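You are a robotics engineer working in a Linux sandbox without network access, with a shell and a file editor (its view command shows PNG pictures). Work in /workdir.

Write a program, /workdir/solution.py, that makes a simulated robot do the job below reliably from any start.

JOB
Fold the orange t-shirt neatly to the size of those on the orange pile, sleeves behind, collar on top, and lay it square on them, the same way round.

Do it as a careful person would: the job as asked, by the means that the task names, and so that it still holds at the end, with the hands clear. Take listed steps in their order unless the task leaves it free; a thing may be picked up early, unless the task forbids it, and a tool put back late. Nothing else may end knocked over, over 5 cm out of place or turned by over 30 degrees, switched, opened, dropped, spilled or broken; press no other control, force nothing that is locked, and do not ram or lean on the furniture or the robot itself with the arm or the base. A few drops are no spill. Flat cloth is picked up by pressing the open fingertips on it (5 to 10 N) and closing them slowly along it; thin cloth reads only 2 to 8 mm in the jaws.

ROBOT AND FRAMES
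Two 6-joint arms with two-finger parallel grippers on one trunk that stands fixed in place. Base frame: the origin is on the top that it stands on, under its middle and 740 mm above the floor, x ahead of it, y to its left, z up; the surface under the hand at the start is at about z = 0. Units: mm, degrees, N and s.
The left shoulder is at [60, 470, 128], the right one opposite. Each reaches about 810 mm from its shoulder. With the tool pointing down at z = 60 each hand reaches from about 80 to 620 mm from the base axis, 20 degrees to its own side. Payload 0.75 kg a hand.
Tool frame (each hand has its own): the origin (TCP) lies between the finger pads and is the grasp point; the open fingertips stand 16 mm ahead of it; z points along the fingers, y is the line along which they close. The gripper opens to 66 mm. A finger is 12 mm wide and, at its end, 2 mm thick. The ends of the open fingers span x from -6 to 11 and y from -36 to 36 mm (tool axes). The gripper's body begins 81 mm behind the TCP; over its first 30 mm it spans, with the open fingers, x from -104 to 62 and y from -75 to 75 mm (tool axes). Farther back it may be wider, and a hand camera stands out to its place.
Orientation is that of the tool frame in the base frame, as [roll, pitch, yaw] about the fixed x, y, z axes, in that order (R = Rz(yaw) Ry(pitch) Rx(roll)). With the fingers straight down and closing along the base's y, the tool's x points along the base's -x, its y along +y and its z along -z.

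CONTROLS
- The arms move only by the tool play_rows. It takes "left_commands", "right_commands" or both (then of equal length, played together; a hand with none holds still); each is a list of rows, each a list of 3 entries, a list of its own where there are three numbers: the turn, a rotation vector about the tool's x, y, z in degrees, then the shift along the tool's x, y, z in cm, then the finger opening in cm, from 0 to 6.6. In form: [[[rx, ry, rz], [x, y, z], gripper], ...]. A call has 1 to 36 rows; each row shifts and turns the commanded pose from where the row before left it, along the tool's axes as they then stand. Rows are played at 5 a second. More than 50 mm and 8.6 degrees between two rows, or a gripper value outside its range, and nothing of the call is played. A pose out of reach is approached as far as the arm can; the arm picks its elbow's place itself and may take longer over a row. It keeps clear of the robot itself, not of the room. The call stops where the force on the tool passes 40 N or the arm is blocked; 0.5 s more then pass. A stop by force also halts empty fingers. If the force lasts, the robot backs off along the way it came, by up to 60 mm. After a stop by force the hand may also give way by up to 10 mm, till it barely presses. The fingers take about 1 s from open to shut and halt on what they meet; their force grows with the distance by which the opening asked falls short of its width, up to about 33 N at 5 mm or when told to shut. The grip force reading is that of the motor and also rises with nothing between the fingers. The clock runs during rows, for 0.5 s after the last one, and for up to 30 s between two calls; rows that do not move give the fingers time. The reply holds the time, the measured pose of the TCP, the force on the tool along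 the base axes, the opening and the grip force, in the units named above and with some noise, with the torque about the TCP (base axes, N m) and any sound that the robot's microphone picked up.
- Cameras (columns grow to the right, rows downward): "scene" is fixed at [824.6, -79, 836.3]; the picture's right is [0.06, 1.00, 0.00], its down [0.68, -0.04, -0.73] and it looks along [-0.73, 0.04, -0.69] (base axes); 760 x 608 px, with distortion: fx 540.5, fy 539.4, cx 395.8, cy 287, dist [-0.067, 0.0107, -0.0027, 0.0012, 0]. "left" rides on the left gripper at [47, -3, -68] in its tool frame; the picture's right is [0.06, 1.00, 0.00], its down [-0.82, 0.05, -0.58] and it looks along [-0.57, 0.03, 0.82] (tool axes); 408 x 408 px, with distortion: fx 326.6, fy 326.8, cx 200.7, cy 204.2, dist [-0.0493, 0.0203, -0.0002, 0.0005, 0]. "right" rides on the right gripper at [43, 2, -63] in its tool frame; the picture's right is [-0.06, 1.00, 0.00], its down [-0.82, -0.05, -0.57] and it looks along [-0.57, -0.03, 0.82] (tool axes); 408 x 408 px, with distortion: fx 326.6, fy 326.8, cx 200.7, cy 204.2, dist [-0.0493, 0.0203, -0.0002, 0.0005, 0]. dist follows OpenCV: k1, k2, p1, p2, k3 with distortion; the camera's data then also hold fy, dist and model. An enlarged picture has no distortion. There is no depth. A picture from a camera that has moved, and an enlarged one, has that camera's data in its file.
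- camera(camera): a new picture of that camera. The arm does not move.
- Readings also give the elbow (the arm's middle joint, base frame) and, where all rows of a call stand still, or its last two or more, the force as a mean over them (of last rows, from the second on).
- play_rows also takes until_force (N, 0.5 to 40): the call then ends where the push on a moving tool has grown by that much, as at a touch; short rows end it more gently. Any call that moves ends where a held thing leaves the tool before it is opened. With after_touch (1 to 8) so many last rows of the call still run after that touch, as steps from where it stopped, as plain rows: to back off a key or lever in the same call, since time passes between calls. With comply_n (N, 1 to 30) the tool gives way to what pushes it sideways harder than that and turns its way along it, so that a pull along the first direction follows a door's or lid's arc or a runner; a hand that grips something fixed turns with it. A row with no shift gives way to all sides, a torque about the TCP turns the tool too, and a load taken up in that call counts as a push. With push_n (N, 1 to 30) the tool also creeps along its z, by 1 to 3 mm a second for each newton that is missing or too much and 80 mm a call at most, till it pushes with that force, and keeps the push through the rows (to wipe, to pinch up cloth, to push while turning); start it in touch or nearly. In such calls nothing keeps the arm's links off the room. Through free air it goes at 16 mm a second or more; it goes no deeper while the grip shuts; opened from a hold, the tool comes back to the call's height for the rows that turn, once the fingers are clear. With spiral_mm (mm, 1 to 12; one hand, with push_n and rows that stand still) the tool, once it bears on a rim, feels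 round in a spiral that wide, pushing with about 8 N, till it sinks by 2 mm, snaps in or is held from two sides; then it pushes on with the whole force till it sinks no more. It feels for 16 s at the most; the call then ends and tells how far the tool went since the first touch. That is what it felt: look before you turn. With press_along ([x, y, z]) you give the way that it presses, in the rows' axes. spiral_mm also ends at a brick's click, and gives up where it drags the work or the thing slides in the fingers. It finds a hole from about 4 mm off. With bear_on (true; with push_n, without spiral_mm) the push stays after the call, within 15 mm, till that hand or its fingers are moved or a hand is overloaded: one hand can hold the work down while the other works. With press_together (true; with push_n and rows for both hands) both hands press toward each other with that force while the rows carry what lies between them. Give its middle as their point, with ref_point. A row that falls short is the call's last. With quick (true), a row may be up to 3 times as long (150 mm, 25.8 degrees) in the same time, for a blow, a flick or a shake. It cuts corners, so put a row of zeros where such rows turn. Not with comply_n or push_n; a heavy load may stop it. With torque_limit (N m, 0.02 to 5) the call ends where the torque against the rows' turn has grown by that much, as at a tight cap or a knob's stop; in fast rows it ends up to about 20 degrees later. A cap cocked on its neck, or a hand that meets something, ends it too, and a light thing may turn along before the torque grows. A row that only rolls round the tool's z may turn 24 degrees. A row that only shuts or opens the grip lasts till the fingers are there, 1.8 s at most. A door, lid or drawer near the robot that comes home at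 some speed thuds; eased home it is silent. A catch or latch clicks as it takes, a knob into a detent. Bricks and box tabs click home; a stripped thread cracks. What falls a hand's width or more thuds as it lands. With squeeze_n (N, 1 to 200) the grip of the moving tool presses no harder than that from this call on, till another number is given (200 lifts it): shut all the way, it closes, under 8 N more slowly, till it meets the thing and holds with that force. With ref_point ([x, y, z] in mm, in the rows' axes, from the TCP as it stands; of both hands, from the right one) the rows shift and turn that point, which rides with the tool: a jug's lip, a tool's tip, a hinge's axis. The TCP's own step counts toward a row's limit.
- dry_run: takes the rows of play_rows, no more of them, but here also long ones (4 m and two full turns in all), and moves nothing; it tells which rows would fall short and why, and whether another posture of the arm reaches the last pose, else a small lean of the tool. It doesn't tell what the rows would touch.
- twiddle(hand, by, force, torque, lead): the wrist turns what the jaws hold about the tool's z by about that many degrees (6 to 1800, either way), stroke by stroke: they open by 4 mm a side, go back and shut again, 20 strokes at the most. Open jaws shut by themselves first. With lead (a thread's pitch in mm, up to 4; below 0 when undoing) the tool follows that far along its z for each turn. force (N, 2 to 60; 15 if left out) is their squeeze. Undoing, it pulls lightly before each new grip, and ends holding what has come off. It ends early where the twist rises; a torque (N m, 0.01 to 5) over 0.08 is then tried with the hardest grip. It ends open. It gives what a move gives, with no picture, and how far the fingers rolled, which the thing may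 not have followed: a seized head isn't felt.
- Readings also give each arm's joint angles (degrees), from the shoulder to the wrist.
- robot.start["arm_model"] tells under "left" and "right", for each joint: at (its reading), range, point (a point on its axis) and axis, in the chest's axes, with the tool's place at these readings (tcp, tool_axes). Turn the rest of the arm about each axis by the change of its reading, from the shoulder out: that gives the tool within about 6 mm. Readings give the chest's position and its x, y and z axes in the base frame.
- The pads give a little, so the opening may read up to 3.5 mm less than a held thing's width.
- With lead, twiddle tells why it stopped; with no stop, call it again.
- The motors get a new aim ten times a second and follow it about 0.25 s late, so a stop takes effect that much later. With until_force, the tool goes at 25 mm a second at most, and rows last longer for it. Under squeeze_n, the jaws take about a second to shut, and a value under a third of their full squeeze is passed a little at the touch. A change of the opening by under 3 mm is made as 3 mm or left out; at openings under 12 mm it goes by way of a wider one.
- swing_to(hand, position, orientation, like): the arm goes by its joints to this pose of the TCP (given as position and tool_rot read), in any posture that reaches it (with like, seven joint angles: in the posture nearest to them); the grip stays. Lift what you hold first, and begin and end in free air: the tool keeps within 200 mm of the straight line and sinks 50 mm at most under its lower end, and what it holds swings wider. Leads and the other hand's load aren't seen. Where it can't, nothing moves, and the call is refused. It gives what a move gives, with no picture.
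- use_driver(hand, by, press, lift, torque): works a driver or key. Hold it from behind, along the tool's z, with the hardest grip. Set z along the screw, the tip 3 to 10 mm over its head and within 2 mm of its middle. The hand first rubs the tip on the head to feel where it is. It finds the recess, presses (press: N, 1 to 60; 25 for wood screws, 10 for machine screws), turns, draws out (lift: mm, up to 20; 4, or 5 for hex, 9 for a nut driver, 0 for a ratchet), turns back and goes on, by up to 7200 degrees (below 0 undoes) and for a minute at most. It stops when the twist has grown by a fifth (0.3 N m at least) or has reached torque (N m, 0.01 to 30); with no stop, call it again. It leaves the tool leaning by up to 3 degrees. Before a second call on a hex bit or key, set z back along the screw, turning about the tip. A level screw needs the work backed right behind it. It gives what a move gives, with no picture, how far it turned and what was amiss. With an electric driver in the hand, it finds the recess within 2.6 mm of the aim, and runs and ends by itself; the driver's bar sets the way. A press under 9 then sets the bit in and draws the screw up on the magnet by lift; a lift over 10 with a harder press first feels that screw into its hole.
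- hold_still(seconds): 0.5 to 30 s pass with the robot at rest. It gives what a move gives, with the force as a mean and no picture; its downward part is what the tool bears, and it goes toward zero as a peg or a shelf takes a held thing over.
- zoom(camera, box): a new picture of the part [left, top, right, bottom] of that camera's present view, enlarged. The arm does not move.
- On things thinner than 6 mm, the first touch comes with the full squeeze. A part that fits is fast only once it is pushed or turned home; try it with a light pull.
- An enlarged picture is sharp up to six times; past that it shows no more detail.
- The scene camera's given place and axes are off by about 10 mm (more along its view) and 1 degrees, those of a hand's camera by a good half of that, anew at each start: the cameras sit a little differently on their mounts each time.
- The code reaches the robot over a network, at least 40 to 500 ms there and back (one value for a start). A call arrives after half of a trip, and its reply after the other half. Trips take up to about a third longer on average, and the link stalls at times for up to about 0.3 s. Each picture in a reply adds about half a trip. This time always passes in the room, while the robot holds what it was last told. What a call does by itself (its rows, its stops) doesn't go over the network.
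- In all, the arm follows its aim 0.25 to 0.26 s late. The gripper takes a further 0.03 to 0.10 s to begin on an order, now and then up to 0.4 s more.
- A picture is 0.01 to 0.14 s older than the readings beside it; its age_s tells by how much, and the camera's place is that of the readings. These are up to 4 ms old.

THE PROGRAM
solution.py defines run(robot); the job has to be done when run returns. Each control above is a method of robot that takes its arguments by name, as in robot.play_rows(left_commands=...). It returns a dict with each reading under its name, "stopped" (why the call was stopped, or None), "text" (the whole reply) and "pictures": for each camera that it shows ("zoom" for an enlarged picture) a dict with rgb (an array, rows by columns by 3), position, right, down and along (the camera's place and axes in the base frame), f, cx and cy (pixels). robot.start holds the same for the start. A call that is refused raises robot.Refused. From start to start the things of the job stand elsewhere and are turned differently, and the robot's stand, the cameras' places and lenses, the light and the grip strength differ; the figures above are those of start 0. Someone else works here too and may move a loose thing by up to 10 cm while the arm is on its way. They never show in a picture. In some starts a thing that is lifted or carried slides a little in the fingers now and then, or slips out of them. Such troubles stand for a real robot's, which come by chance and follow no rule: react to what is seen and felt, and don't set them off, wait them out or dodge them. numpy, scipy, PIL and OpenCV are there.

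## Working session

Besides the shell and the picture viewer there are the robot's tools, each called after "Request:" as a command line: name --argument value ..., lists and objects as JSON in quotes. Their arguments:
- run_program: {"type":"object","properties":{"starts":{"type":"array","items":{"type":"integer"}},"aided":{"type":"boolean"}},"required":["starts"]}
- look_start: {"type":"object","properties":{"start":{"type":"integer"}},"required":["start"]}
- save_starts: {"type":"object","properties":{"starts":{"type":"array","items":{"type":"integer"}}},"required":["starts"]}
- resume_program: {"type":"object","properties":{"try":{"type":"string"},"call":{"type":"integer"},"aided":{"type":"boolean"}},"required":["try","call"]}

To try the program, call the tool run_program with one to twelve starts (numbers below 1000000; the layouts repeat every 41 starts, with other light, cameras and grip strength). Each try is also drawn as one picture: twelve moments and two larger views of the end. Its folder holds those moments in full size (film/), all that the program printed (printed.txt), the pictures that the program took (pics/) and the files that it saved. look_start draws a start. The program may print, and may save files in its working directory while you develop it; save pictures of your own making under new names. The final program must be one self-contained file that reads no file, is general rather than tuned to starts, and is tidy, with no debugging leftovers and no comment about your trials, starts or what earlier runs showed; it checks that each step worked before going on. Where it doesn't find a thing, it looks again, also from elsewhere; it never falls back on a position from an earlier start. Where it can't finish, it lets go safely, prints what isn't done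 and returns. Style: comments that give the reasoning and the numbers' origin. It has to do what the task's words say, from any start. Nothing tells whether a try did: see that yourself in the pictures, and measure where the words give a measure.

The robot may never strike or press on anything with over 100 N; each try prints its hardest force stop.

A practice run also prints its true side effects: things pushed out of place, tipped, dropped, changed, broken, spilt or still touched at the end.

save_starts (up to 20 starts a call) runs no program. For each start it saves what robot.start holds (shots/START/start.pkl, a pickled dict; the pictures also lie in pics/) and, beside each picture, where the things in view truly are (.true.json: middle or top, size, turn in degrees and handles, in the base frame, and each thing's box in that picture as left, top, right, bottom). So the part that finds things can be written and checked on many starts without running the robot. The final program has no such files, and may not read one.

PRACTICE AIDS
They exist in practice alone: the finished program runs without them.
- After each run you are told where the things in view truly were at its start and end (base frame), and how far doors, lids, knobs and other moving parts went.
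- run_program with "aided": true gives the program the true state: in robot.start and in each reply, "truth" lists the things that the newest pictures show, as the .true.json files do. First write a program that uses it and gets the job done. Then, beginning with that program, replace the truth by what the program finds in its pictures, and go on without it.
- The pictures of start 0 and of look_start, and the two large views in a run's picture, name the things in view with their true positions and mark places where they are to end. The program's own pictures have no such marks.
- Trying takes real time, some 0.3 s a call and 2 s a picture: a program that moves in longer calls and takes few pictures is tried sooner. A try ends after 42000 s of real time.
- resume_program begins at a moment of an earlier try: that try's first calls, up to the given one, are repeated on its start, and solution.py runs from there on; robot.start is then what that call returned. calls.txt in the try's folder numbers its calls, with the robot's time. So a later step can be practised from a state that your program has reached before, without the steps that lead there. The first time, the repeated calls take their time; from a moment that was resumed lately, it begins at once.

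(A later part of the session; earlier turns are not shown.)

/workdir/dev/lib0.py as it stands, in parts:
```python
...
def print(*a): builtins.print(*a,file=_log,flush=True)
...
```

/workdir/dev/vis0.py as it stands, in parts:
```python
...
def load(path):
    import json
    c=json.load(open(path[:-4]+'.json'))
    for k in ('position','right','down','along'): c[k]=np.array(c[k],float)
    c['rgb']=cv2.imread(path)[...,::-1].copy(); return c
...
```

```bash
cd /workdir/dev; cat k.py; cat g.py
```

```text
from contextlib import suppress
from functools import cache, partial
from itertools import product

import cv2
import numpy as np
from scipy import ndimage
from scipy.optimize import least_squares
from scipy.sparse import csr_matrix
from scipy.sparse.csgraph import dijkstra
from scipy.spatial.transform import Rotation
import pickle, time  #D
_log = open('log.txt', 'a')  #D
np.set_printoptions(precision=1, suppress=True, linewidth=200)  #D
def log(*a): print(*a, file=_log, flush=True)  #D
def dump(name, x): pickle.dump(x, open(name + '.pkl', 'wb'))  #D

# ---------------------------------------------------------------------------
# The arms
# ---------------------------------------------------------------------------

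HANDS = ('left', 'right')
SIDE = {'left': 1, 'right': -1}
SHOULDER = {hand: np.array([60.0, 470.0 * SIDE[hand], 128.0]) for hand in HANDS}
# Link lengths, the upper arm's kink and the joint ranges, as in arm_model.
UPPER_ARM, FOREARM, HAND, KINK = 305.9, 300.0, 199.7, 11.2
# The ranges are cut by the 5 degrees that a reading may be off. The elbow stays bent and
# the wrist on one side of straight, so that the arm never passes a singular posture.
JOINT_MIN = np.array([-170.0, -99.0, 24.0, -160.0, 14.0, -169.0])
JOINT_MAX = np.array([170.0, 67.0, 172.0, 160.0, 121.0, 169.0])
FINGERTIP = np.array([2.5, 0.0, 16.0])  # middle of the fingers' ends, tool frame
FULLY_OPEN = 66.0
# Balls (x, y, z, radius; tool frame) round the finger rail, the motor, the camera,
# the wrist, the fingers and their tips.
HAND_BALLS = np.array([[0, 55, -100, 28], [0, -55, -100, 28], [-72, 0, -100, 36], [42, 0, -82, 28],
                       [0, 0, -120, 42], [0, 0, -195, 45], [0, 0, -40, 30], [0, 0, 4, 24]], float)
ARM_BALL = 36.0
BALL_RADII = np.r_[HAND_BALLS[:, 3], np.full(5, ARM_BALL)]
ARM_GAP = 20.0            # the robot refuses to bring the two arms' balls nearer than about 15 mm
POLE_RADIUS = 28.0        # the trunk, a pole on the base axis
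POLE_FOOT_RADIUS = 50.0
POLE_HEAD = (540.0, 95.0)  # above this height its head stands out this far
ARM_FOOT_RADIUS = 120.0
TABLE_HALF_WIDTH = 540.0  # the table reaches at least as far as the arms' feet
WALL_GAP = 80.0           # a wall may stand this little beyond its end
# From and to which y the arms may move; it grows on the pile's side.
FREE_Y = np.array([-1, 1]) * (TABLE_HALF_WIDTH + WALL_GAP)
ROW_MM, ROW_DEGREES = 48.0, 8.3  # just under what play_rows allows for a row


def turn(axis, degrees):
    """Rotation matrices about the x (0), y (1) or z (2) axis."""
    angle = np.radians(np.asarray(degrees, float))
    i, j = (axis + 1) % 3, (axis + 2) % 3
    matrix = np.zeros(angle.shape + (3, 3))
    matrix[..., axis, axis] = 1
    matrix[..., i, i] = matrix[..., j, j] = np.cos(angle)
    matrix[..., j, i] = np.sin(angle)
    matrix[..., i, j] = -np.sin(angle)
    return matrix


def unit(vector):
    return vector / np.linalg.norm(vector, axis=-1, keepdims=True)


def heading(vector):
    return np.degrees(np.arctan2(vector[1], vector[0]))


def toward(degrees):
    return np.array([np.cos(np.radians(degrees)), np.sin(np.radians(degrees))])


def left_of(vector):
    return np.array([-vector[1], vector[0]])


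def wrap(degrees):
    return (degrees + 180) % 360 - 180


def directions_of(degrees):
    return np.moveaxis(toward(degrees), 0, -1)


def distance(a, b):
    return np.linalg.norm(np.asarray(a, float) - b, axis=-1)


def forward(hand, q):
    """Elbow, wrist, TCP and tool axes for joint angles q (..., 6)."""
    waist = turn(2, q[..., 0])
    elbow = SHOULDER[hand] + UPPER_ARM * (waist @ turn(1, q[..., 1] + KINK))[..., 2]
    forearm = waist @ turn(1, q[..., 1] + q[..., 2])
    wrist = elbow + FOREARM * forearm[..., 2]
    axes = forearm @ turn(2, q[..., 3]) @ turn(1, q[..., 4]) @ turn(2, q[..., 5])
    return elbow, wrist, wrist + HAND * axes[..., 2], axes


def inverse(hand, tcp, axes):
    """Joint angles for tool poses; out of reach they show a straight elbow."""
    wrist = tcp - HAND * axes[..., 2] - SHOULDER[hand]
    span = np.clip(np.linalg.norm(wrist, axis=-1), 20, UPPER_ARM + FOREARM - 1e-6)
    waist = np.degrees(np.arctan2(wrist[..., 1], wrist[..., 0]))
    upper = np.degrees(np.arctan2(np.hypot(wrist[..., 0], wrist[..., 1]), wrist[..., 2])
                       - np.arccos((UPPER_ARM**2 + span**2 - FOREARM**2) / (2 * UPPER_ARM * span)))
    bend = np.degrees(np.arccos((span**2 - UPPER_ARM**2 - FOREARM**2) / (2 * UPPER_ARM * FOREARM)))
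    rest = np.swapaxes(turn(2, waist) @ turn(1, upper + bend), -1, -2) @ axes
    wrist_angles = np.degrees([np.arctan2(rest[..., 1, 2], rest[..., 0, 2]),
                               np.arccos(np.clip(rest[..., 2, 2], -1, 1)),
                               np.arctan2(rest[..., 2, 1], -rest[..., 2, 0])])
    return np.stack([waist, upper - KINK, bend + KINK, *wrist_angles], -1)


def fingertip(hand, q):
    _, _, tcp, axes = forward(hand, q)
    return tcp + axes @ FINGERTIP


def balls(hand, q):
    """Centres (..., ball, 3) of the balls that stand for the hand and the forearm."""
    elbow, wrist, tcp, axes = forward(hand, q)
    on_hand = tcp[..., None, :] + HAND_BALLS[:, :3] @ np.swapaxes(axes, -1, -2)
    on_arm = elbow[..., None, :] + np.linspace(0, 0.8, 5)[:, None] * (wrist - elbow)[..., None, :]
    return np.concatenate([on_hand, on_arm], -2)


def allowed(hand, q, leeway=0.0):
    """Within the joint ranges and clear of the pole, the arm's foot, the table and the walls."""
    centres = balls(hand, q)
    x, y, z = np.moveaxis(centres, -1, 0)
    # By height, how far from the pole's axis and from its own the robot keeps an arm, as dry_run tells.
    pole = np.where(z + BALL_RADII > POLE_HEAD[0], POLE_HEAD[1] + 12, np.interp(z, [40, 100, 220], [72, 56, 42]))
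    foot = np.interp(z, [200, 260], [125, 90])
    off_foot = np.hypot(x - SHOULDER[hand][0], y - SHOULDER[hand][1]) > foot + BALL_RADII - leeway
    return (((q >= JOINT_MIN) & (q <= JOINT_MAX)).all(-1)
            & (np.hypot(x, y) > pole + BALL_RADII - leeway / 2).all(-1)
            & ((y - BALL_RADII > FREE_Y[0] - leeway) & (y + BALL_RADII < FREE_Y[1] + leeway)).all(-1)
            & off_foot[..., :len(HAND_BALLS)].all(-1)
            & (z > BALL_RADII + 6)[..., :len(HAND_BALLS) - 2].all(-1))


def reaches(hand, tips, axes, bend):
    """For many poses of the fingertips at once: whether the arm gets there with its elbow bent this much."""
    q = inverse(hand, tips - axes @ FINGERTIP, axes)
    good = ((q >= JOINT_MIN) & (q <= JOINT_MAX)).all(-1) & (q[..., 2] > bend)
    good[good] = allowed(hand, q[good])
    return good


def arm_gap(postures):
    """The least gap between the two arms, over one or many postures of each."""
    gaps = distance(balls('left', postures['left'])[..., :, None, :], balls('right', postures['right'])[..., None, :, :])
    return (gaps - BALL_RADII[:, None] - BALL_RADII).min()


def tool_axes(yaw, lean=0.0, tilt=0.0):
    """Fingers down, closing across the heading yaw; lean swings them toward that heading
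    (the fingertips stay level), tilt to its left."""
    return turn(2, yaw) @ turn(0, tilt) @ turn(1, -np.asarray(lean, float)) @ np.diag([-1.0, 1.0, -1.0])


def posture(hand, tip, yaw, level=False, lean=0.0, tilt=0.0):
    """Joint angles that put the fingertips at tip, as near to the given lean and tilt as the
    arm allows, or None. With level, the tilt is kept exactly."""
    axes = tool_axes(yaw, lean, tilt)
    q = inverse(hand, tip - axes @ FINGERTIP, axes)
    if q[2] > 42 and allowed(hand, q):
        return q
    leans, tilts = np.meshgrid(np.arange(-55.0, 56, 5) if level else np.arange(-80.0, 81, 5),
                               [0.0] if level else np.arange(-70.0, 71, 7))
    leans, tilts = leans.ravel(), tilts.ravel()
    axes = tool_axes(yaw, leans, tilt + tilts)
    q = inverse(hand, tip - axes @ FINGERTIP, axes)
    # A nearly straight elbow follows poorly, so some lean is the smaller evil.
    cost = (leans - lean)**2 + 2 * tilts**2 + 2 * np.maximum(42 - q[:, 2], 0)**2
    within = np.nonzero(((q >= JOINT_MIN) & (q <= JOINT_MAX)).all(1))[0]
    good = within[allowed(hand, q[within])]
    return q[good[np.argmin(cost[good])]] if len(good) else None


def between(q_from, q_to, count=12):
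    return q_from + np.linspace(0, 1, count + 1)[1:, None] * (q_to - q_from)


class Blocked(Exception):
    """A move was stopped or fell short."""


class Arms:
    """Moves the arms by true joint angles: the readings plus the offsets from calibration."""

    def __init__(self, robot):
        self.robot = robot
        self.reply = robot.start
        self.offset = {hand: np.zeros(6) for hand in HANDS}
        self.commanded = {hand: self.read_pose(hand) for hand in HANDS}
        self.opening = {hand: min(FULLY_OPEN, robot.start[hand + '_width']) for hand in HANDS}
        self.holding = set()
        self.park = {hand: posture(hand, np.array([300.0, 420.0 * SIDE[hand], 270.0]), 0.0) for hand in HANDS}

    def read_pose(self, hand):
        return (np.array(self.reply[hand + '_position'], float),
                Rotation.from_euler('xyz', self.reply[hand + '_tool_rot'], degrees=True).as_matrix())

    def read_joints(self, hand):
        # The pose is read more finely than the joint angles are.
        return inverse(hand, *self.read_pose(hand))

    def joints(self, hand):
        return self.read_joints(hand) + self.offset[hand]

    def aim(self, hand):
        return inverse(hand, *self.commanded[hand]) + self.offset[hand]

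    def tip(self, hand):
        return fingertip(hand, self.joints(hand))

    def width(self, hand):
        return self.reply[hand + '_width']

    def play(self, steps):
        """steps: a list of (aims, opening, pace). aims gives some hands joint angles, opening
        is in mm for these hands (None keeps it) and pace is the longest shift of a row."""
        hands = [hand for hand in HANDS if any(hand in aims for aims, _, _ in steps)]
        now = {hand: self.aim(hand) for hand in hands}
        poses = {hand: [self.commanded[hand]] for hand in hands}
        openings = {hand: [] for hand in hands}
        for aims, opening, pace in steps:
            goal = {**now, **aims}
            count = 1
            while True:
                ahead = {hand: forward(hand, between(now[hand], goal[hand], count) - self.offset[hand])[2:] for hand in hands}
                excess = max(self._excess(*ahead[hand], *poses[hand][-1], min(pace, ROW_MM)) for hand in hands)
                if excess <= 1:
                    break
                if count > 200:
                    raise Blocked('the arm is not where its joints say')
                count = int(np.ceil(count * excess))
            for hand in hands:
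                if opening is not None and hand in aims:
                    self.opening[hand] = opening
                poses[hand] += zip(*ahead[hand])
                openings[hand] += [self.opening[hand]] * count
            now = goal
        total = len(openings[hands[0]])
        for first in range(0, total, 36):
            last = min(first + 36, total)
            rows = {hand + '_commands': [self._row(poses[hand][i], poses[hand][i + 1], openings[hand][i])
                                         for i in range(first, last)] for hand in hands}
            t0, c0 = time.time(), self.reply['clock']  #D
            try:
                self.reply = self.robot.play_rows(**rows)
            except self.robot.Refused as refusal:
                raise Blocked(str(refusal)) from refusal
            trouble = self.reply['stopped'] or next((key for key in self.reply if 'out of reach' in key), None)
            for hand in hands:
                self.commanded[hand] = self.read_pose(hand) if trouble else poses[hand][last]
            log('  play t=%.1f rows %d sim %.1f real %.0f' % (self.reply['clock'], last - first, self.reply['clock'] - c0, time.time() - t0), *['%s tip %s err %s F %s w %.1f/%.0f' % (h[0], self.tip(h), self.read_pose(h)[0] - poses[h][last][0], np.array(self.reply[h + '_force']), self.width(h), self.reply[h + '_finger_force']) for h in hands])  #D
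            if trouble:
                log('TROUBLE', trouble, self.reply.get(trouble))  #D
                raise Blocked(trouble)

    @staticmethod
    def _excess(tcp, axes, tcp_before, axes_before, mm):
        """How many times as long as allowed the longest of the rows through these poses is."""
        shifts = distance(tcp, np.vstack([tcp_before, tcp[:-1]]))
        turns = Rotation.from_matrix(np.swapaxes(np.vstack([axes_before[None], axes[:-1]]), 1, 2) @ axes).magnitude()
        return max(shifts.max() / mm, np.degrees(turns.max()) / ROW_DEGREES)

    @staticmethod
    def _row(before, after, opening):
        turned = Rotation.from_matrix(before[1].T @ after[1]).as_rotvec(degrees=True)
        shift = before[1].T @ (after[0] - before[0])
        return [turned.tolist(), (shift / 10).tolist(), float(opening) / 10]

    def keeps_apart(self, postures):
        """Whether these postures keep the arms clear of each other, or at least no nearer than now."""
        now = {hand: self.aim(hand) for hand in HANDS}
        return arm_gap({**now, **postures}) > min(ARM_GAP, arm_gap(now) - 2)

    def route(self, hand, goal, floor=130.0):
        """Postures that lead the empty hand to goal, high over the table, or None."""
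        start = self.aim(hand)
        ends = fingertip(hand, np.array([start, goal]))
        raised = [np.r_[q[0], -12, 75, q[3:]] for q in (start, goal)]
        lifted_first = start - [0, 10, 0, 0, 0, 0]
        for stops in ([goal], [lifted_first, goal], [raised[1], goal], [*raised, goal], [self.park[hand], goal],
                      [raised[0], self.park[hand], raised[1], goal]):
            path = np.vstack([between(a, b) for a, b in zip([start] + stops, stops)])[1:]
            tips = fingertip(hand, path)
            # From a low end the fingertips climb to the floor at 1 in 3 or steeper.
            lowest = np.minimum((ends[:, 2] + distance(tips[:, None, :2], ends[:, :2]) / 3).min(1) - 12, floor)
            if allowed(hand, path, leeway=12).all() and self.keeps_apart({hand: path}) and (tips[:, 2] > lowest).all():
                return stops
        return None

    def travel(self, hand, goal, opening=FULLY_OPEN):
        stops = self.route(hand, goal)
        if stops is None:
            return False
        if np.abs(goal - self.aim(hand)).max() > 0.5 or opening != self.opening[hand]:
            self.play([({hand: q}, opening, ROW_MM) for q in stops])
        return True

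    def go_park(self, *hands):
        """Parks these hands, or both. Whichever has a free way goes first; where none has, each
        goes as far as the robot lets it."""
        waiting = list(hands or HANDS)
        for free_way in (True, True, False, True, True, False):
            for hand in list(waiting):
                with suppress(Blocked):
                    if not free_way:
                        self.play([({hand: self.aim(hand) - [0, 10, 0, 0, 0, 0]}, FULLY_OPEN, ROW_MM),
                                   ({hand: self.park[hand]}, FULLY_OPEN, ROW_MM)])
                    if self.travel(hand, self.park[hand]):
                        waiting.remove(hand)


# ---------------------------------------------------------------------------
# Spreading the shirt
# ---------------------------------------------------------------------------

HANG_Z = 535.0   # the shirt's longest line, from a hem corner to the far sleeve, hangs free
LAY_Z = 12.0
# Where on the pattern the corners are pinched. For the last lay the jaws take only the hem's very
# edge, since a deeper bite leaves a ridge along it.
HEM_GRIP, HEM_OPENING = np.array([8.0, 140.0]), 36.0
CORNER_GRIP, CUFF_GRIP = np.array([17.0, 140.0]), np.array([322.0, 225.0])
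PRINT = np.array([[268.0, 0.0], [325.0, 0.0]])  # the print's light and dark part
HEM_DROP, CUFF_DROP, ENDS_DROP = 420.0, 345.0, 290.0  # how far the shirt hangs below each pair of grips
CHANGE_OF_HANDS = 60.0  # what an extra lay costs, in the measure of the other costs


def nearest_alike(yaw, wanted):
    """The jaws are alike both ways round: yaw or its opposite, whichever is nearer to wanted."""
    return wanted + wrap(2 * (yaw - wanted)) / 2


def tip_near(mask, point, size=40.0):
    """Where to pinch the cloth's tip at point, and the heading in which the tip points."""
    cells = GRID[mask].astype(float)
    grip = cells[distance(cells, point) < size].mean(0)
    return grip, heading(grip - cells[distance(cells, point) < 2 * size].mean(0))


def corner_near(mask, point, outward):
    """The mask's point near this one that stands out most in the given direction."""
    points = outline(mask)
    away = distance(points, point)
    points = points[away < away.min() + 45]
    return points[np.argmax(points @ outward)]


def farthest_pair(mask):
    points = outline(mask)[::3]
    spans = distance(points[:, None], points)
    return points[list(np.unravel_index(spans.argmax(), spans.shape))]


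def plan_line(room, grip, yaw, surface=0.0):
    """One hand hangs the shirt up by grip and lays it down in a line, so that its lowest corner trails."""
    places, angles, directions = placings()
    line = placed(np.array([[x, y] for x in np.linspace(-260, 290, 10) for y in (-70, 0, 70)]), places, directions)
    tails, ends = places - 260 * directions, places + 260 * directions
    shared = 2 * room.crowding(line) + 0.02 * distance(tails, grip) + 0.5 * np.maximum(np.abs(ends[:, 1]) - 430, 0)
    traits = np.c_[places / 50, 3 * directions]
    options = []
    for hand in HANDS:
        turned = yaw + np.array([0.0, 30, -30, 60, -60, 90])
        strains = pinch_strain(hand, np.tile(grip, (6, 1)), turned) + np.abs(turned - yaw) / 100
        if np.isinf(strains.min()):
            continue
        # The run-up may come in at an angle, where the arm would not reach straight behind the line.
        bends = np.array([0.0, -35, 35, -70, 70])
        run_ups = tails - 150 * directions_of(angles + bends[:, None])
        reaches = distance(run_ups, SHOULDER[hand][:2])
        run_up_costs = (0.05 * np.abs(bends)[:, None] + 0.3 * np.maximum(reaches - 620, 0) + 1000 * (reaches > 670)
                        + 0.2 * np.maximum(70 - map_value(room.to_things, run_ups), 0)
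                        + 0.6 * np.maximum(150 - distance(run_ups, 0), 0))
        starts = run_ups[run_up_costs.argmin(0), np.arange(len(angles))]
        costs = (shared + run_up_costs.min(0) + 0.3 * stretch(hand, ends)
                 + 0.3 * stretch(other(hand), tails + 70 * directions))

        def build(n):
            # Up high the arm reaches farthest with the hand in line with it.
            first, top, last = (heading(point - SHOULDER[hand][:2]) for point in (grip, starts[n], ends[n]))
            first, last = nearest_alike(turned[strains.argmin()], first), nearest_alike(angles[n], last)
            carry = Carry({hand: smooth([
                [*grip, surface, first], [*grip, surface + 110, first], [*(grip + starts[n]) / 2, 400, top],
                [*starts[n], HANG_Z, top], [*tails[n], HANG_Z - 40, top],
                [*(tails[n] + 130 * directions[n]), HANG_Z - 120, top],
                [*(ends[n] - 30 * directions[n]), 45, last], [*ends[n], LAY_Z, last]], 120)}, skews=(0,))
            carry.footprint = line[n]
            return carry
        options.append(first_possible(costs, build, traits))
    return easiest(options)


class Lays:
    """Ways in which both hands lift the shirt by two grips, stretch it and lay it down, trailing."""

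    def __init__(self, grips, span, drop, sides=(1, -1), opening=44.0):
        """The cloth hangs down by drop. The hands lead toward the given sides of the line
        from the first grip to the second (1: its left)."""
        self.grips, self.span, self.drop, self.sides, self.opening = grips, span, drop, sides, opening

    def best(self, costs, ends, angles, run=None):
        """The best of the lays that end at ends, leading along angles, after a run of that length."""
        directions = directions_of(angles)
        starts = ends - (run or self.drop + 50) * directions
        costs = costs + 0.5 * np.maximum(110 - distance(starts, 0), 0)
        options = []
        for first_hand in HANDS:
            # Lines are headings from the right hand to the left one; past 115 degrees off y the arms would cross.
            line_now = 90 + wrap(heading(SIDE[first_hand] * (self.grips[0] - self.grips[1])) - 90)
            within = all(min(pinch_strain(hand, np.tile(grip, (3, 1)), line_now + np.array([0, 25, -25]))) < np.inf
                         for hand, grip in zip((first_hand, other(first_hand)), self.grips))
            for side in self.sides if within and abs(line_now - 90) < 115 else ():
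                lines = 90 + wrap(angles + 90 * side * SIDE[first_hand] - 90)
                halves = self.span / 2 * directions_of(lines)
                stretches = np.array([stretch(hand, at + SIDE[hand] * halves, easy)
                                      for hand in HANDS for at, easy in ((starts, 620), (ends, 570))])
                effort = 0.03 * np.abs(lines - line_now) + 0.05 * np.abs(lines - 90) + 0.3 * stretches.sum(0)
                carry = first_possible(np.where((np.abs(lines - 90) < 110) & (stretches < 130).all(0), costs + effort, np.inf),
                                       lambda n: self._carry(line_now, lines[n], starts[n], ends[n]),
                                       np.c_[ends / 50, 3 * directions])
                if carry:
                    carry.side = side
                    carry.released = [carry.ways[hand][-1, :2] for hand in (first_hand, other(first_hand))]
                    options.append(carry)
        return easiest(options)

    def _carry(self, line_now, line, start, end):
        middle, apart_now, high = np.mean(self.grips, 0), distance(*self.grips), self.drop + 10
        direction = unit(end - start)
        # A shallow touch-down makes the cloth trail instead of piling up.
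        poses = smooth([[*middle, 0, line_now, apart_now], [*middle, 90, line_now, apart_now],
                        [*(middle + start) / 2, 0.75 * high, (line_now + line) / 2, self.span],
                        [*start, high, line, self.span], [*(start + 0.28 * (end - start)), high - 70, line, self.span],
                        [*(end - 30 * direction), 40, line, self.span], [*end, LAY_Z, line, self.span]], 80)
        offsets = lifted(poses[:, 4:] / 2 * directions_of(poses[:, 3]), 0.0)
        carry = Carry({hand: np.c_[poses[:, :3] + SIDE[hand] * offsets, poses[:, 3]] for hand in HANDS}, self.opening)
        carry.direction = direction
        carry.footprint = placed(np.array([[x, y * max(200, self.span / 2)] for x in (20, 20 - self.drop)
                                           for y in (-1, 1)]), end, direction)
        return carry

    def anywhere(self, room, by_cuffs=False):
        """Wherever there is room; by the cuffs, so that the hem can best be taken next."""
        places, angles, directions = placings()
        shape = np.array([[x, y] for x in np.linspace(-0.5, 0.5, 7) * self.drop for y in np.linspace(-245, 245, 7)])
        costs = 2 * room.crowding(placed(shape, places, directions))
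        ends = places + (self.drop / 2 - 20) * directions
        if by_cuffs:
            near = costs < costs.min() + 70
            costs[~near] = np.inf
            costs[near] += np.minimum(hem_access(ends[near] - (CUFF_GRIP - HEM_GRIP)[0] * directions[near], angles[near]),
                                      CHANGE_OF_HANDS)
        return self.best(costs, ends, angles)

    def onto(self, lie):
        """The lay by the hem's corners that leaves the shirt lying so."""
        held = np.array([[HEM_GRIP[0] + self.opening / 2, 0.0]])
        return self.best(np.zeros(1), lie.unfolded(held), np.array([lie.angle + 180]))

    def crosswise(self, room):
        """A short lay that leaves the hem about along x, so that the hands can change corners."""
        ends, angles, directions = placings(20.0, 10.0)
        shape = np.array([[x, y] for x in (20, -80, -180, -280) for y in np.linspace(-160, 160, 5)])
        across = (np.abs(directions[:, 0]) < 0.3) & (np.abs(ends[:, 1]) < 250)
        ends, angles, directions = ends[across], angles[across], directions[across]
        costs = 2 * room.crowding(placed(shape, ends, directions)) + hem_access(ends, angles + 180)
        return self.best(costs, ends, angles, run=260.0)


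def hem_access(middles, angles):
    """How awkward it is to take the hem of shirts that lie back up, collar toward angles, with the
    left hand at the left corner, as the last lay needs it; inf where that cannot be done."""
    costs = np.where(np.abs(wrap(angles)) < 106, 0.05 * np.abs(wrap(angles)), np.inf)
    for hand in HANDS:
        good = np.isfinite(costs)
        corners = middles[good] + SIDE[hand] * (HEM_GRIP[1] + 8) * directions_of(angles[good] + 90)
        costs[good] += 20 * np.min([pinch_strain(hand, corners, angles[good] + 90 + skew) + abs(skew) / 100
                                    for skew in (0, 25, -25)], 0)
    return costs


def facing(lie, marks, back_up):
    """1 if the part of the shirt before the fold has its front up, else -1.
    marks: where the print's two parts are seen, if they are. back_up: it was laid so."""
    beyond = lie.beyond(lie.unfolded(PRINT))
    for mark, spot, past in zip(marks, lie.on_table(PRINT), beyond):
        if mark is not None and distance(mark, spot) < 70 and abs(past) > 20:
            return -np.sign(past)
    if back_up:
        return -1
    return np.sign(beyond[np.argmax(np.abs(beyond))]) * (1 if all(mark is None for mark in marks) else -1)


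def corner_grip(lie, mask, corner, grip):
    """Where to pinch a corner of the pattern: grip, moved as far as the mask shows the corner to be off."""
    at, inside, pinched = lie.on_table(np.array([corner, corner + 20 * unit(PATTERN_MIDDLE - corner), grip]))
    return corner_near(mask, at, unit(at - inside)) + pinched - at


def flaws(lie, mask):
    """By how many mm the shirt's outline departs from the flat pattern's. A tucked sleeve does
    not count, and a pleat at the hem counts little, since both end up inside."""
    edge = [[x, y] for x in np.linspace(40, 230, 6) for y in (-HEM[1], HEM[1])] + [[22, y] for y in (-120, -60, 0, 60, 120)]
    edge += [mirrored(point, side) for point in (NECK_SIDE, NECK, (NECK_SIDE + SHOULDER_SEAM) / 2) for side in (1, -1)]
    return max(map_value(signed_distance(mask), lie.unfolded(np.array(edge))).max(),
               lie.outline_distance(outline(mask)).max() - 15)
```

```bash
cd /workdir/dev; cat > tr.py <<'E'
import pickle,sys,glob,numpy as np
np.set_printoptions(precision=0,suppress=True,linewidth=200)
run=sys.argv[1]
for s in sys.argv[2:]:
    print('==',s)
    on=False
    for f in sorted(glob.glob(f'/workdir/runs/{run}_start{s}/look*.pkl')):
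        D=pickle.load(open(f,'rb'))
        if D.get('tag')=='cross': on=True
        if D.get('tag') in('hang',): on=False
        if not on: continue
        T=D['truth'] or []
        sh=[t for t in T if 'neck' in t]; pl=[t for t in T if 'folded' in t['name']]
        if not sh: continue
        t=sh[0]
        c=np.array(t['centre']); 
        up=np.array(t['neck'][:2])-c[:2]; up/=np.linalg.norm(up); A=np.array([up,[-up[1],up[0]]])
        print(f[-6:-4],D['tag'],'c',c,'top',t.get('top_z'),'size',t.get('size'),'neck',A@(np.array(t['neck'][:2])-c[:2]),t['neck'][2],'corners',[tuple(np.r_[A@(np.array(k[:2])-c[:2]),k[2]].round().astype(int).tolist()) for k in t['own_corners']],'pile',[(A@(np.array(p['centre'][:2])-c[:2])) for p in pl])
print(t)
E
python tr.py 034 3 25 13 4
```

```text
== 3
10 cross c [209.  -2.  15.] top 47.0 size None neck [97.  0.] 22.0 corners [(89, 22, 12), (91, -46, 13), (7, -44, 15), (-15, 65, 9)] pile [array([ -91., -367.]), array([ -97., -369.])]
11 pile c [209.  -2.  15.] top 47.0 size None neck [97.  0.] 22.0 corners [(89, 22, 12), (91, -46, 13), (7, -44, 15), (-15, 65, 9)] pile []
12 pile c [209.  -2.  15.] top 47.0 size None neck [97.  0.] 22.0 corners [(89, 22, 12), (91, -46, 13), (7, -44, 15), (-15, 65, 9)] pile [array([ -91., -367.])]
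13 pile c [209.  -2.  15.] top 47.0 size None neck [97.  0.] 22.0 corners [(89, 22, 12), (91, -46, 13), (7, -44, 15), (-15, 65, 9)] pile []
14 pile c [209.  -2.  15.] top 47.0 size None neck [97.  0.] 22.0 corners [(89, 22, 12), (91, -46, 13), (7, -44, 15), (-15, 65, 9)] pile [array([-244., -213.]), array([-237., -220.])]
15 pile c [209.  -2.  15.] top 47.0 size None neck [97.  0.] 22.0 corners [(89, 22, 12), (91, -46, 13), (7, -44, 15), (-15, 65, 9)] pile [array([-243.,  -92.])]
16 pile c [459.  97.  63.] top 93.0 size None neck [86.  0.] 47.0 corners [(71, 28, 54), (84, -42, 54), (8, -41, 67), (-12, 65, 52)] pile [array([7., 9.]), array([16.,  7.])]
17 pile c [462. 217.  63.] top 92.0 size None neck [87.  0.] 46.0 corners [(70, 27, 54), (83, -43, 54), (8, -41, 67), (-13, 65, 51)] pile [array([6., 9.]), array([13., -2.])]
18 pile c [333.  22.  62.] top 91.0 size None neck [89.  0.] 47.0 corners [(72, 28, 54), (85, -43, 54), (8, -42, 64), (-11, 65, 51)] pile []
19 pile c [229. 228.  62.] top 91.0 size None neck [89.  0.] 47.0 corners [(71, 28, 54), (85, -43, 54), (8, -42, 64), (-12, 65, 51)] pile []
20 pile c [341. 366.  62.] top 90.0 size None neck [89. -0.] 47.0 corners [(72, 28, 54), (84, -43, 54), (8, -42, 64), (-12, 65, 51)] pile [array([7., 9.]), array([ 9., 11.])]
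== 25
15 cross c [207. -14.  16.] top 54.0 size None neck [107.   0.] 17.0 corners [(103, 33, 17), (86, 1, 15), (-39, -22, 16), (14, 63, 11)] pile [array([-308.,  323.]), array([-305.,  327.])]
16 pile c [207. -14.  16.] top 54.0 size None neck [107.   0.] 17.0 corners [(103, 33, 17), (86, 1, 15), (-39, -22, 16), (14, 63, 11)] pile [array([-308.,  323.]), array([-305.,  327.])]
17 pile c [207. -14.  16.] top 54.0 size None neck [107.   0.] 17.0 corners [(103, 33, 17), (86, 1, 15), (-39, -22, 16), (14, 63, 11)] pile [array([-282.,  221.]), array([-277.,  224.])]
18 pile c [207. -14.  16.] top 54.0 size None neck [107.   0.] 17.0 corners [(103, 33, 17), (86, 1, 15), (-39, -22, 16), (14, 63, 11)] pile []
19 pile c [478. -79.  59.] top 88.0 size None neck [106.   0.] 52.0 corners [(102, 30, 53), (81, -2, 57), (-35, -21, 57), (12, 60, 61)] pile []
20 pile c [425. 117.  59.] top 88.0 size None neck [106.   0.] 52.0 corners [(103, 30, 54), (81, -2, 57), (-35, -22, 57), (11, 60, 60)] pile [array([12., -5.])]
21 pile c [458.  66.  58.] top 88.0 size None neck [107.  -0.] 52.0 corners [(104, 30, 54), (82, -1, 57), (-34, -22, 57), (12, 61, 59)] pile [array([12., -5.]), array([ 14., -10.])]
22 pile c [ 359. -144.   58.] top 86.0 size None neck [107.   0.] 52.0 corners [(103, 30, 54), (82, -1, 57), (-34, -21, 57), (11, 60, 58)] pile []
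23 pile c [244.  53.  58.] top 86.0 size None neck [107.  -0.] 53.0 corners [(103, 31, 54), (83, -1, 57), (-34, -22, 57), (10, 60, 57)] pile []
24 pile c [ 153. -167.   58.] top 86.0 size None neck [108.   0.] 53.0 corners [(104, 32, 54), (83, 0, 57), (-34, -20, 57), (11, 60, 58)] pile []
25 pile c [ 146. -204.   58.] top 86.0 size None neck [107.  -0.] 52.0 corners [(104, 32, 53), (83, 0, 57), (-34, -20, 57), (11, 60, 58)] pile []
== 13
15 cross c [209. -15.  16.] top 44.0 size None neck [102.  -0.] 26.0 corners [(92, 9, 15), (87, -31, 9), (-23, -14, 5), (-21, 52, 14)] pile []
16 pile c [209. -15.  16.] top 44.0 size None neck [102.  -0.] 26.0 corners [(92, 9, 15), (87, -31, 9), (-23, -14, 5), (-21, 52, 14)] pile []
17 pile c [209. -15.  16.] top 44.0 size None neck [102.  -0.] 26.0 corners [(92, 9, 15), (87, -31, 9), (-23, -14, 5), (-21, 52, 14)] pile [array([-254., -414.]), array([-253., -420.])]
18 pile c [209. -15.  16.] top 44.0 size None neck [102.  -0.] 26.0 corners [(92, 9, 15), (87, -31, 9), (-23, -14, 5), (-21, 52, 14)] pile [array([-252., -170.]), array([-250., -170.])]
19 pile c [209. -15.  16.] top 44.0 size None neck [102.  -0.] 26.0 corners [(92, 9, 15), (87, -31, 9), (-23, -14, 5), (-21, 52, 14)] pile [array([-243.,  -74.])]
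20 pile c [456.  78.  62.] top 93.0 size None neck [100.  -0.] 57.0 corners [(87, 8, 49), (71, -31, 49), (-23, -31, 46), (-19, 47, 56)] pile [array([ 14., -12.]), array([ 15., -13.])]
21 pile c [459. 203.  62.] top 93.0 size None neck [100.   0.] 56.0 corners [(86, 7, 49), (71, -31, 49), (-23, -30, 46), (-19, 47, 56)] pile [array([ 14., -12.]), array([ 12., -20.])]
22 pile c [455. 437.  62.] top 93.0 size None neck [101.   0.] 57.0 corners [(88, 7, 49), (71, -32, 49), (-23, -30, 46), (-18, 47, 56)] pile []
23 pile c [443. 493.  62.] top 93.0 size None neck [101.  -0.] 56.0 corners [(88, 7, 49), (70, -32, 50), (-24, -30, 46), (-19, 46, 55)] pile [array([ 14., -12.]), array([17., -3.])]
24 pile c [430. 357.  62.] top 93.0 size None neck [100.   0.] 56.0 corners [(88, 7, 48), (70, -32, 50), (-24, -29, 46), (-19, 47, 55)] pile []
25 pile c [435. 427.  62.] top 93.0 size None neck [100.   0.] 56.0 corners [(89, 8, 48), (71, -31, 50), (-23, -29, 46), (-19, 47, 55)] pile [array([ 14., -12.])]
== 4
13 cross c [196.   4.  17.] top 56.0 size None neck [85. -0.] 19.0 corners [(91, 28, 13), (92, -39, 16), (-12, -24, 6), (-23, 40, 15)] pile [array([-271., -366.]), array([-262., -364.])]
14 pile c [196.   4.  17.] top 56.0 size None neck [85. -0.] 19.0 corners [(91, 28, 13), (92, -39, 16), (-12, -24, 6), (-23, 40, 15)] pile []
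15 pile c [196.   4.  17.] top 56.0 size None neck [85. -0.] 19.0 corners [(91, 28, 13), (92, -39, 16), (-12, -24, 6), (-23, 40, 15)] pile [array([-250., -136.]), array([-243., -145.])]
16 pile c [196.   4.  17.] top 56.0 size None neck [85. -0.] 19.0 corners [(91, 28, 13), (92, -39, 16), (-12, -24, 6), (-23, 40, 15)] pile [array([-241.,  -63.]), array([-232.,  -66.])]
17 pile c [434.  79.  64.] top 98.0 size None neck [82.  0.] 48.0 corners [(96, 25, 51), (79, -34, 57), (-16, -30, 54), (-19, 39, 52)] pile []
18 pile c [428. 218.  64.] top 97.0 size None neck [82. -0.] 48.0 corners [(95, 25, 51), (79, -34, 57), (-15, -30, 54), (-19, 40, 51)] pile [array([0., 0.]), array([ 8., -5.])]
19 pile c [419. 347.  63.] top 97.0 size None neck [82.  0.] 48.0 corners [(95, 24, 51), (79, -34, 57), (-15, -30, 54), (-19, 39, 51)] pile [array([0., 0.])]
{'name': 'orange t-shirt', 'centre': [419.0, 347.0, 63.0], 'corners': [[311.0, 390.0, 53.0], [332.0, 261.0, 52.0], [514.0, 268.0, 51.0], [491.0, 444.0, 56.0]], 'top_z': 97.0, 'own_corners': [[324.0, 323.0, 51.0], [340.0, 381.0, 57.0], [434.0, 377.0, 54.0], [438.0, 308.0, 51.0]], 'lies_open': 0.21, 'neck': [337.0, 347.0, 48.0]}
```

```bash
cd /workdir/dev; cat > tr2.py <<'E'
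import pickle,sys,glob,numpy as np
np.set_printoptions(precision=0,suppress=True,linewidth=220)
run=sys.argv[1]
for d in sorted(glob.glob(f'/workdir/runs/{run}_start*')):
    fs=sorted(glob.glob(d+'/look*.pkl')); prev=None
    for f in fs:
        D=pickle.load(open(f,'rb'))
        T=D['truth'] or []
        sh=[t for t in T if 'neck' in t]
        if not sh: continue
        t=sh[0]
        if D.get('tag')=='cross' or f==fs[-1]:
            c=np.array(t['centre']); 
            up=np.array(t['neck'][:2])-c[:2]; up/=np.linalg.norm(up); A=np.array([up,[-up[1],up[0]]])
            K=(np.array(t['corners'])[:,:2]-c[:2])@A.T
            print(d.split('_')[-1],f[-6:-4],D['tag'],'c',c,'top',t['top_z'],'ext',np.ptp(K,axis=0),'neck',(A@(np.array(t['neck'][:2])-c[:2]))[0].round(),K.round().astype(int).tolist(), 'hem x before',prev and [k[0] for k in prev['own_corners'][:2]],'after',[k[0] for k in t['own_corners'][:2]], 'neck', prev and prev['neck'][0], t['neck'][0])
        prev=t
print([p for p in T if 'folded' in p['name']])
E
python tr2.py 034; cat ../start0/pics/000_scene.true.json 2>/dev/null | head -50; ls ../shots | head -3; cat ../shots/3/pics/*scene.true.json
```

```text
start10 10 cross c [189.  -4.  15.] top 42.0 ext [205. 190.] neck 104.0 [[106, -81], [91, 96], [-99, 80], [-91, -93]] hem x before [116.0, 105.0] after [101.0, 96.0] neck 516.0 85.0
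start10 19 pile c [343. 388.  62.] top 90.0 ext [199. 177.] neck 93.0 [[106, -71], [96, 78], [-93, 83], [-85, -93]] hem x before [259.0, 239.0] after [278.0, 260.0] neck 239.0 259.0
start13 15 cross c [209. -15.  16.] top 44.0 ext [200. 188.] neck 102.0 [[92, -100], [106, 70], [-82, 88], [-94, -82]] hem x before [127.0, 133.0] after [119.0, 119.0] neck 536.0 108.0
start13 25 pile c [435. 427.  62.] top 93.0 ext [187. 173.] neck 100.0 [[102, -67], [90, 79], [-85, 86], [-83, -87]] hem x before [342.0, 363.0] after [349.0, 360.0] neck 330.0 336.0
start15 11 cross c [210.  -8.  14.] top 45.0 ext [199. 186.] neck 104.0 [[104, -78], [104, 94], [-95, 88], [-91, -92]] hem x before [139.0, 142.0] after [120.0, 122.0] neck 550.0 107.0
start15 24 pile c [364. 450.  60.] top 88.0 ext [194. 181.] neck 98.0 [[89, -84], [101, 79], [-84, 93], [-93, -88]] hem x before [276.0, 290.0] after [268.0, 286.0] neck 272.0 267.0
start16 12 cross c [193.  -3.  16.] top 47.0 ext [217. 191.] neck 95.0 [[115, -64], [98, 88], [-102, 77], [-78, -102]] hem x before [113.0, 110.0] after [101.0, 102.0] neck 514.0 98.0
start16 20 pile c [397. 274.  61.] top 92.0 ext [198. 197.] neck 87.0 [[98, -74], [86, 90], [-100, 74], [-66, -107]] hem x before [313.0, 333.0] after [305.0, 317.0] neck 321.0 311.0
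start18 09 cross c [204.  -8.  15.] top 43.0 ext [210. 182.] neck 99.0 [[109, -62], [86, 91], [-101, 74], [-88, -92]] hem x before [135.0, 144.0] after [123.0, 120.0] neck 540.0 105.0
start18 18 pile c [335. 409.  60.] top 87.0 ext [188. 175.] neck 97.0 [[100, -77], [92, 86], [-89, 76], [-89, -90]] hem x before [350.0, 349.0] after [257.0, 259.0] neck 329.0 238.0
start19 27 cross c [353.   6.   9.] top 43.0 ext [412. 216.] neck 188.0 [[186, -79], [159, 115], [-226, 27], [-221, -101]] hem x before [138.0, 157.0] after [144.0, 156.0] neck 534.0 541.0
start19 28 cross c [356.   3.   9.] top 44.0 ext [412. 213.] neck 187.0 [[187, -79], [153, 112], [-225, 27], [-219, -101]] hem x before [144.0, 156.0] after [148.0, 160.0] neck 541.0 543.0
start19 29 cross c [193. -15.  16.] top 53.0 ext [251. 228.] neck 93.0 [[-65, 113], [-111, -56], [55, -115], [140, 50]] hem x before [148.0, 160.0] after [88.0, 102.0] neck 543.0 107.0
start19 34 pile c [522. 324.  16.] top 59.0 ext [226. 313.] neck 94.0 [[119, 52], [-8, 124], [-107, -102], [-19, -189]] hem x before [426.0, 560.0] after [426.0, 560.0] neck 607.0 607.0
start21 09 cross c [191.   5.  14.] top 46.0 ext [219. 179.] neck 82.0 [[118, -63], [110, 96], [-101, 78], [-91, -84]] hem x before [127.0, 145.0] after [88.0, 100.0] neck 532.0 109.0
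start21 25 ends c [505.   0.  12.] top 34.0 ext [349. 392.] neck 67.0 [[-30, -150], [165, 239], [157, 243], [-183, -150]] hem x before [545.0, 383.0] after [543.0, 374.0] neck 459.0 454.0
start25 15 cross c [207. -14.  16.] top 54.0 ext [214. 202.] neck 107.0 [[-97, 86], [-77, -102], [117, -65], [101, 100]] hem x before [131.0, 153.0] after [103.0, 121.0] neck 540.0 100.0
start25 25 pile c [ 146. -204.   58.] top 86.0 ext [202. 196.] neck 107.0 [[94, 98], [-91, 82], [-79, -97], [111, -63]] hem x before [261.0, 234.0] after [254.0, 227.0] neck 258.0 251.0
start3 10 cross c [209.  -2.  15.] top 47.0 ext [204. 176.] neck 97.0 [[105, -73], [98, 86], [-99, 85], [-90, -90]] hem x before [143.0, 137.0] after [120.0, 118.0] neck 541.0 112.0
start3 20 pile c [341. 366.  62.] top 90.0 ext [193. 170.] neck 89.0 [[91, 77], [-95, 86], [-85, -83], [98, -84]] hem x before [168.0, 221.0] after [264.0, 277.0] neck 182.0 258.0
start4 13 cross c [196.   4.  17.] top 56.0 ext [203. 189.] neck 85.0 [[101, -69], [101, 93], [-102, 80], [-84, -95]] hem x before [130.0, 138.0] after [106.0, 102.0] neck 537.0 111.0
start4 19 pile c [419. 347.  63.] top 97.0 ext [203. 183.] neck 82.0 [[108, -43], [87, 86], [-95, 79], [-72, -97]] hem x before [332.0, 350.0] after [324.0, 340.0] neck 346.0 337.0
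start6 13 cross c [209. -10.  15.] top 45.0 ext [217. 189.] neck 93.0 [[-97, 79], [-85, -97], [120, -67], [111, 93]] hem x before [141.0, 146.0] after [104.0, 112.0] neck 537.0 116.0
start6 23 cross c [209.  -6.  16.] top 44.0 ext [212. 186.] neck 85.0 [[-77, -100], [119, -63], [110, 81], [-93, 87]] hem x before [132.0, 131.0] after [97.0, 93.0] neck 531.0 124.0
start6 29 pile c [314.  78.   9.] top 35.0 ext [479. 363.] neck 111.0 [[-48, -206], [125, -54], [205, 156], [-274, 12]] hem x before [249.0, 398.0] after [243.0, 398.0] neck 338.0 338.0
start7 16 cross c [186.   7.  17.] top 50.0 ext [211. 188.] neck 84.0 [[-99, 73], [-82, -102], [85, -84], [112, 86]] hem x before [125.0, 134.0] after [80.0, 80.0] neck 526.0 102.0
start7 26 cross c [178. -12.  15.] top 40.0 ext [235. 186.] neck 81.0 [[-82, 98], [-96, -79], [111, -87], [139, 71]] hem x before [117.0, 122.0] after [57.0, 55.0] neck 520.0 98.0
start7 31 cuffs c [430.  22.   5.] top 23.0 ext [522. 468.] neck 13.0 [[271, -27], [-152, 218], [-251, -85], [17, -250]] hem x before [386.0, 550.0] after [228.0, 224.0] neck 344.0 437.0
[]
0
1
10
{"time_s": 0.0, "things": [{"name": "orange t-shirt", "centre": [371.0, -69.0, 28.0], "corners": [[273.0, 11.0, 7.0], [339.0, -163.0, 38.0], [437.0, -169.0, 13.0], [418.0, 33.0, 11.0]], "top_z": 73.0, "own_corners": [[427.0, -104.0, 2.0], [424.0, -12.0, 2.0], [403.0, 23.0, 1.0], [390.0, -160.0, 1.0]], "lies_open": 0.21, "neck": [282.0, -21.0, 2.0], "box": [209, 393, 414, 562]}, {"name": "folded orange t-shirt", "centre": [304.0, 364.0, 31.0], "size": [189.0, 229.0, 21.0], "yaw": 63.0, "tilt": 0, "foot_top_z": [21.0, 42.0]}, {"name": "folded orange t-shirt", "centre": [310.0, 366.0, 10.0], "size": [189.0, 229.0, 21.0], "yaw": 61.0, "tilt": 0, "foot_top_z": [-2.0, 22.0]}]}
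```

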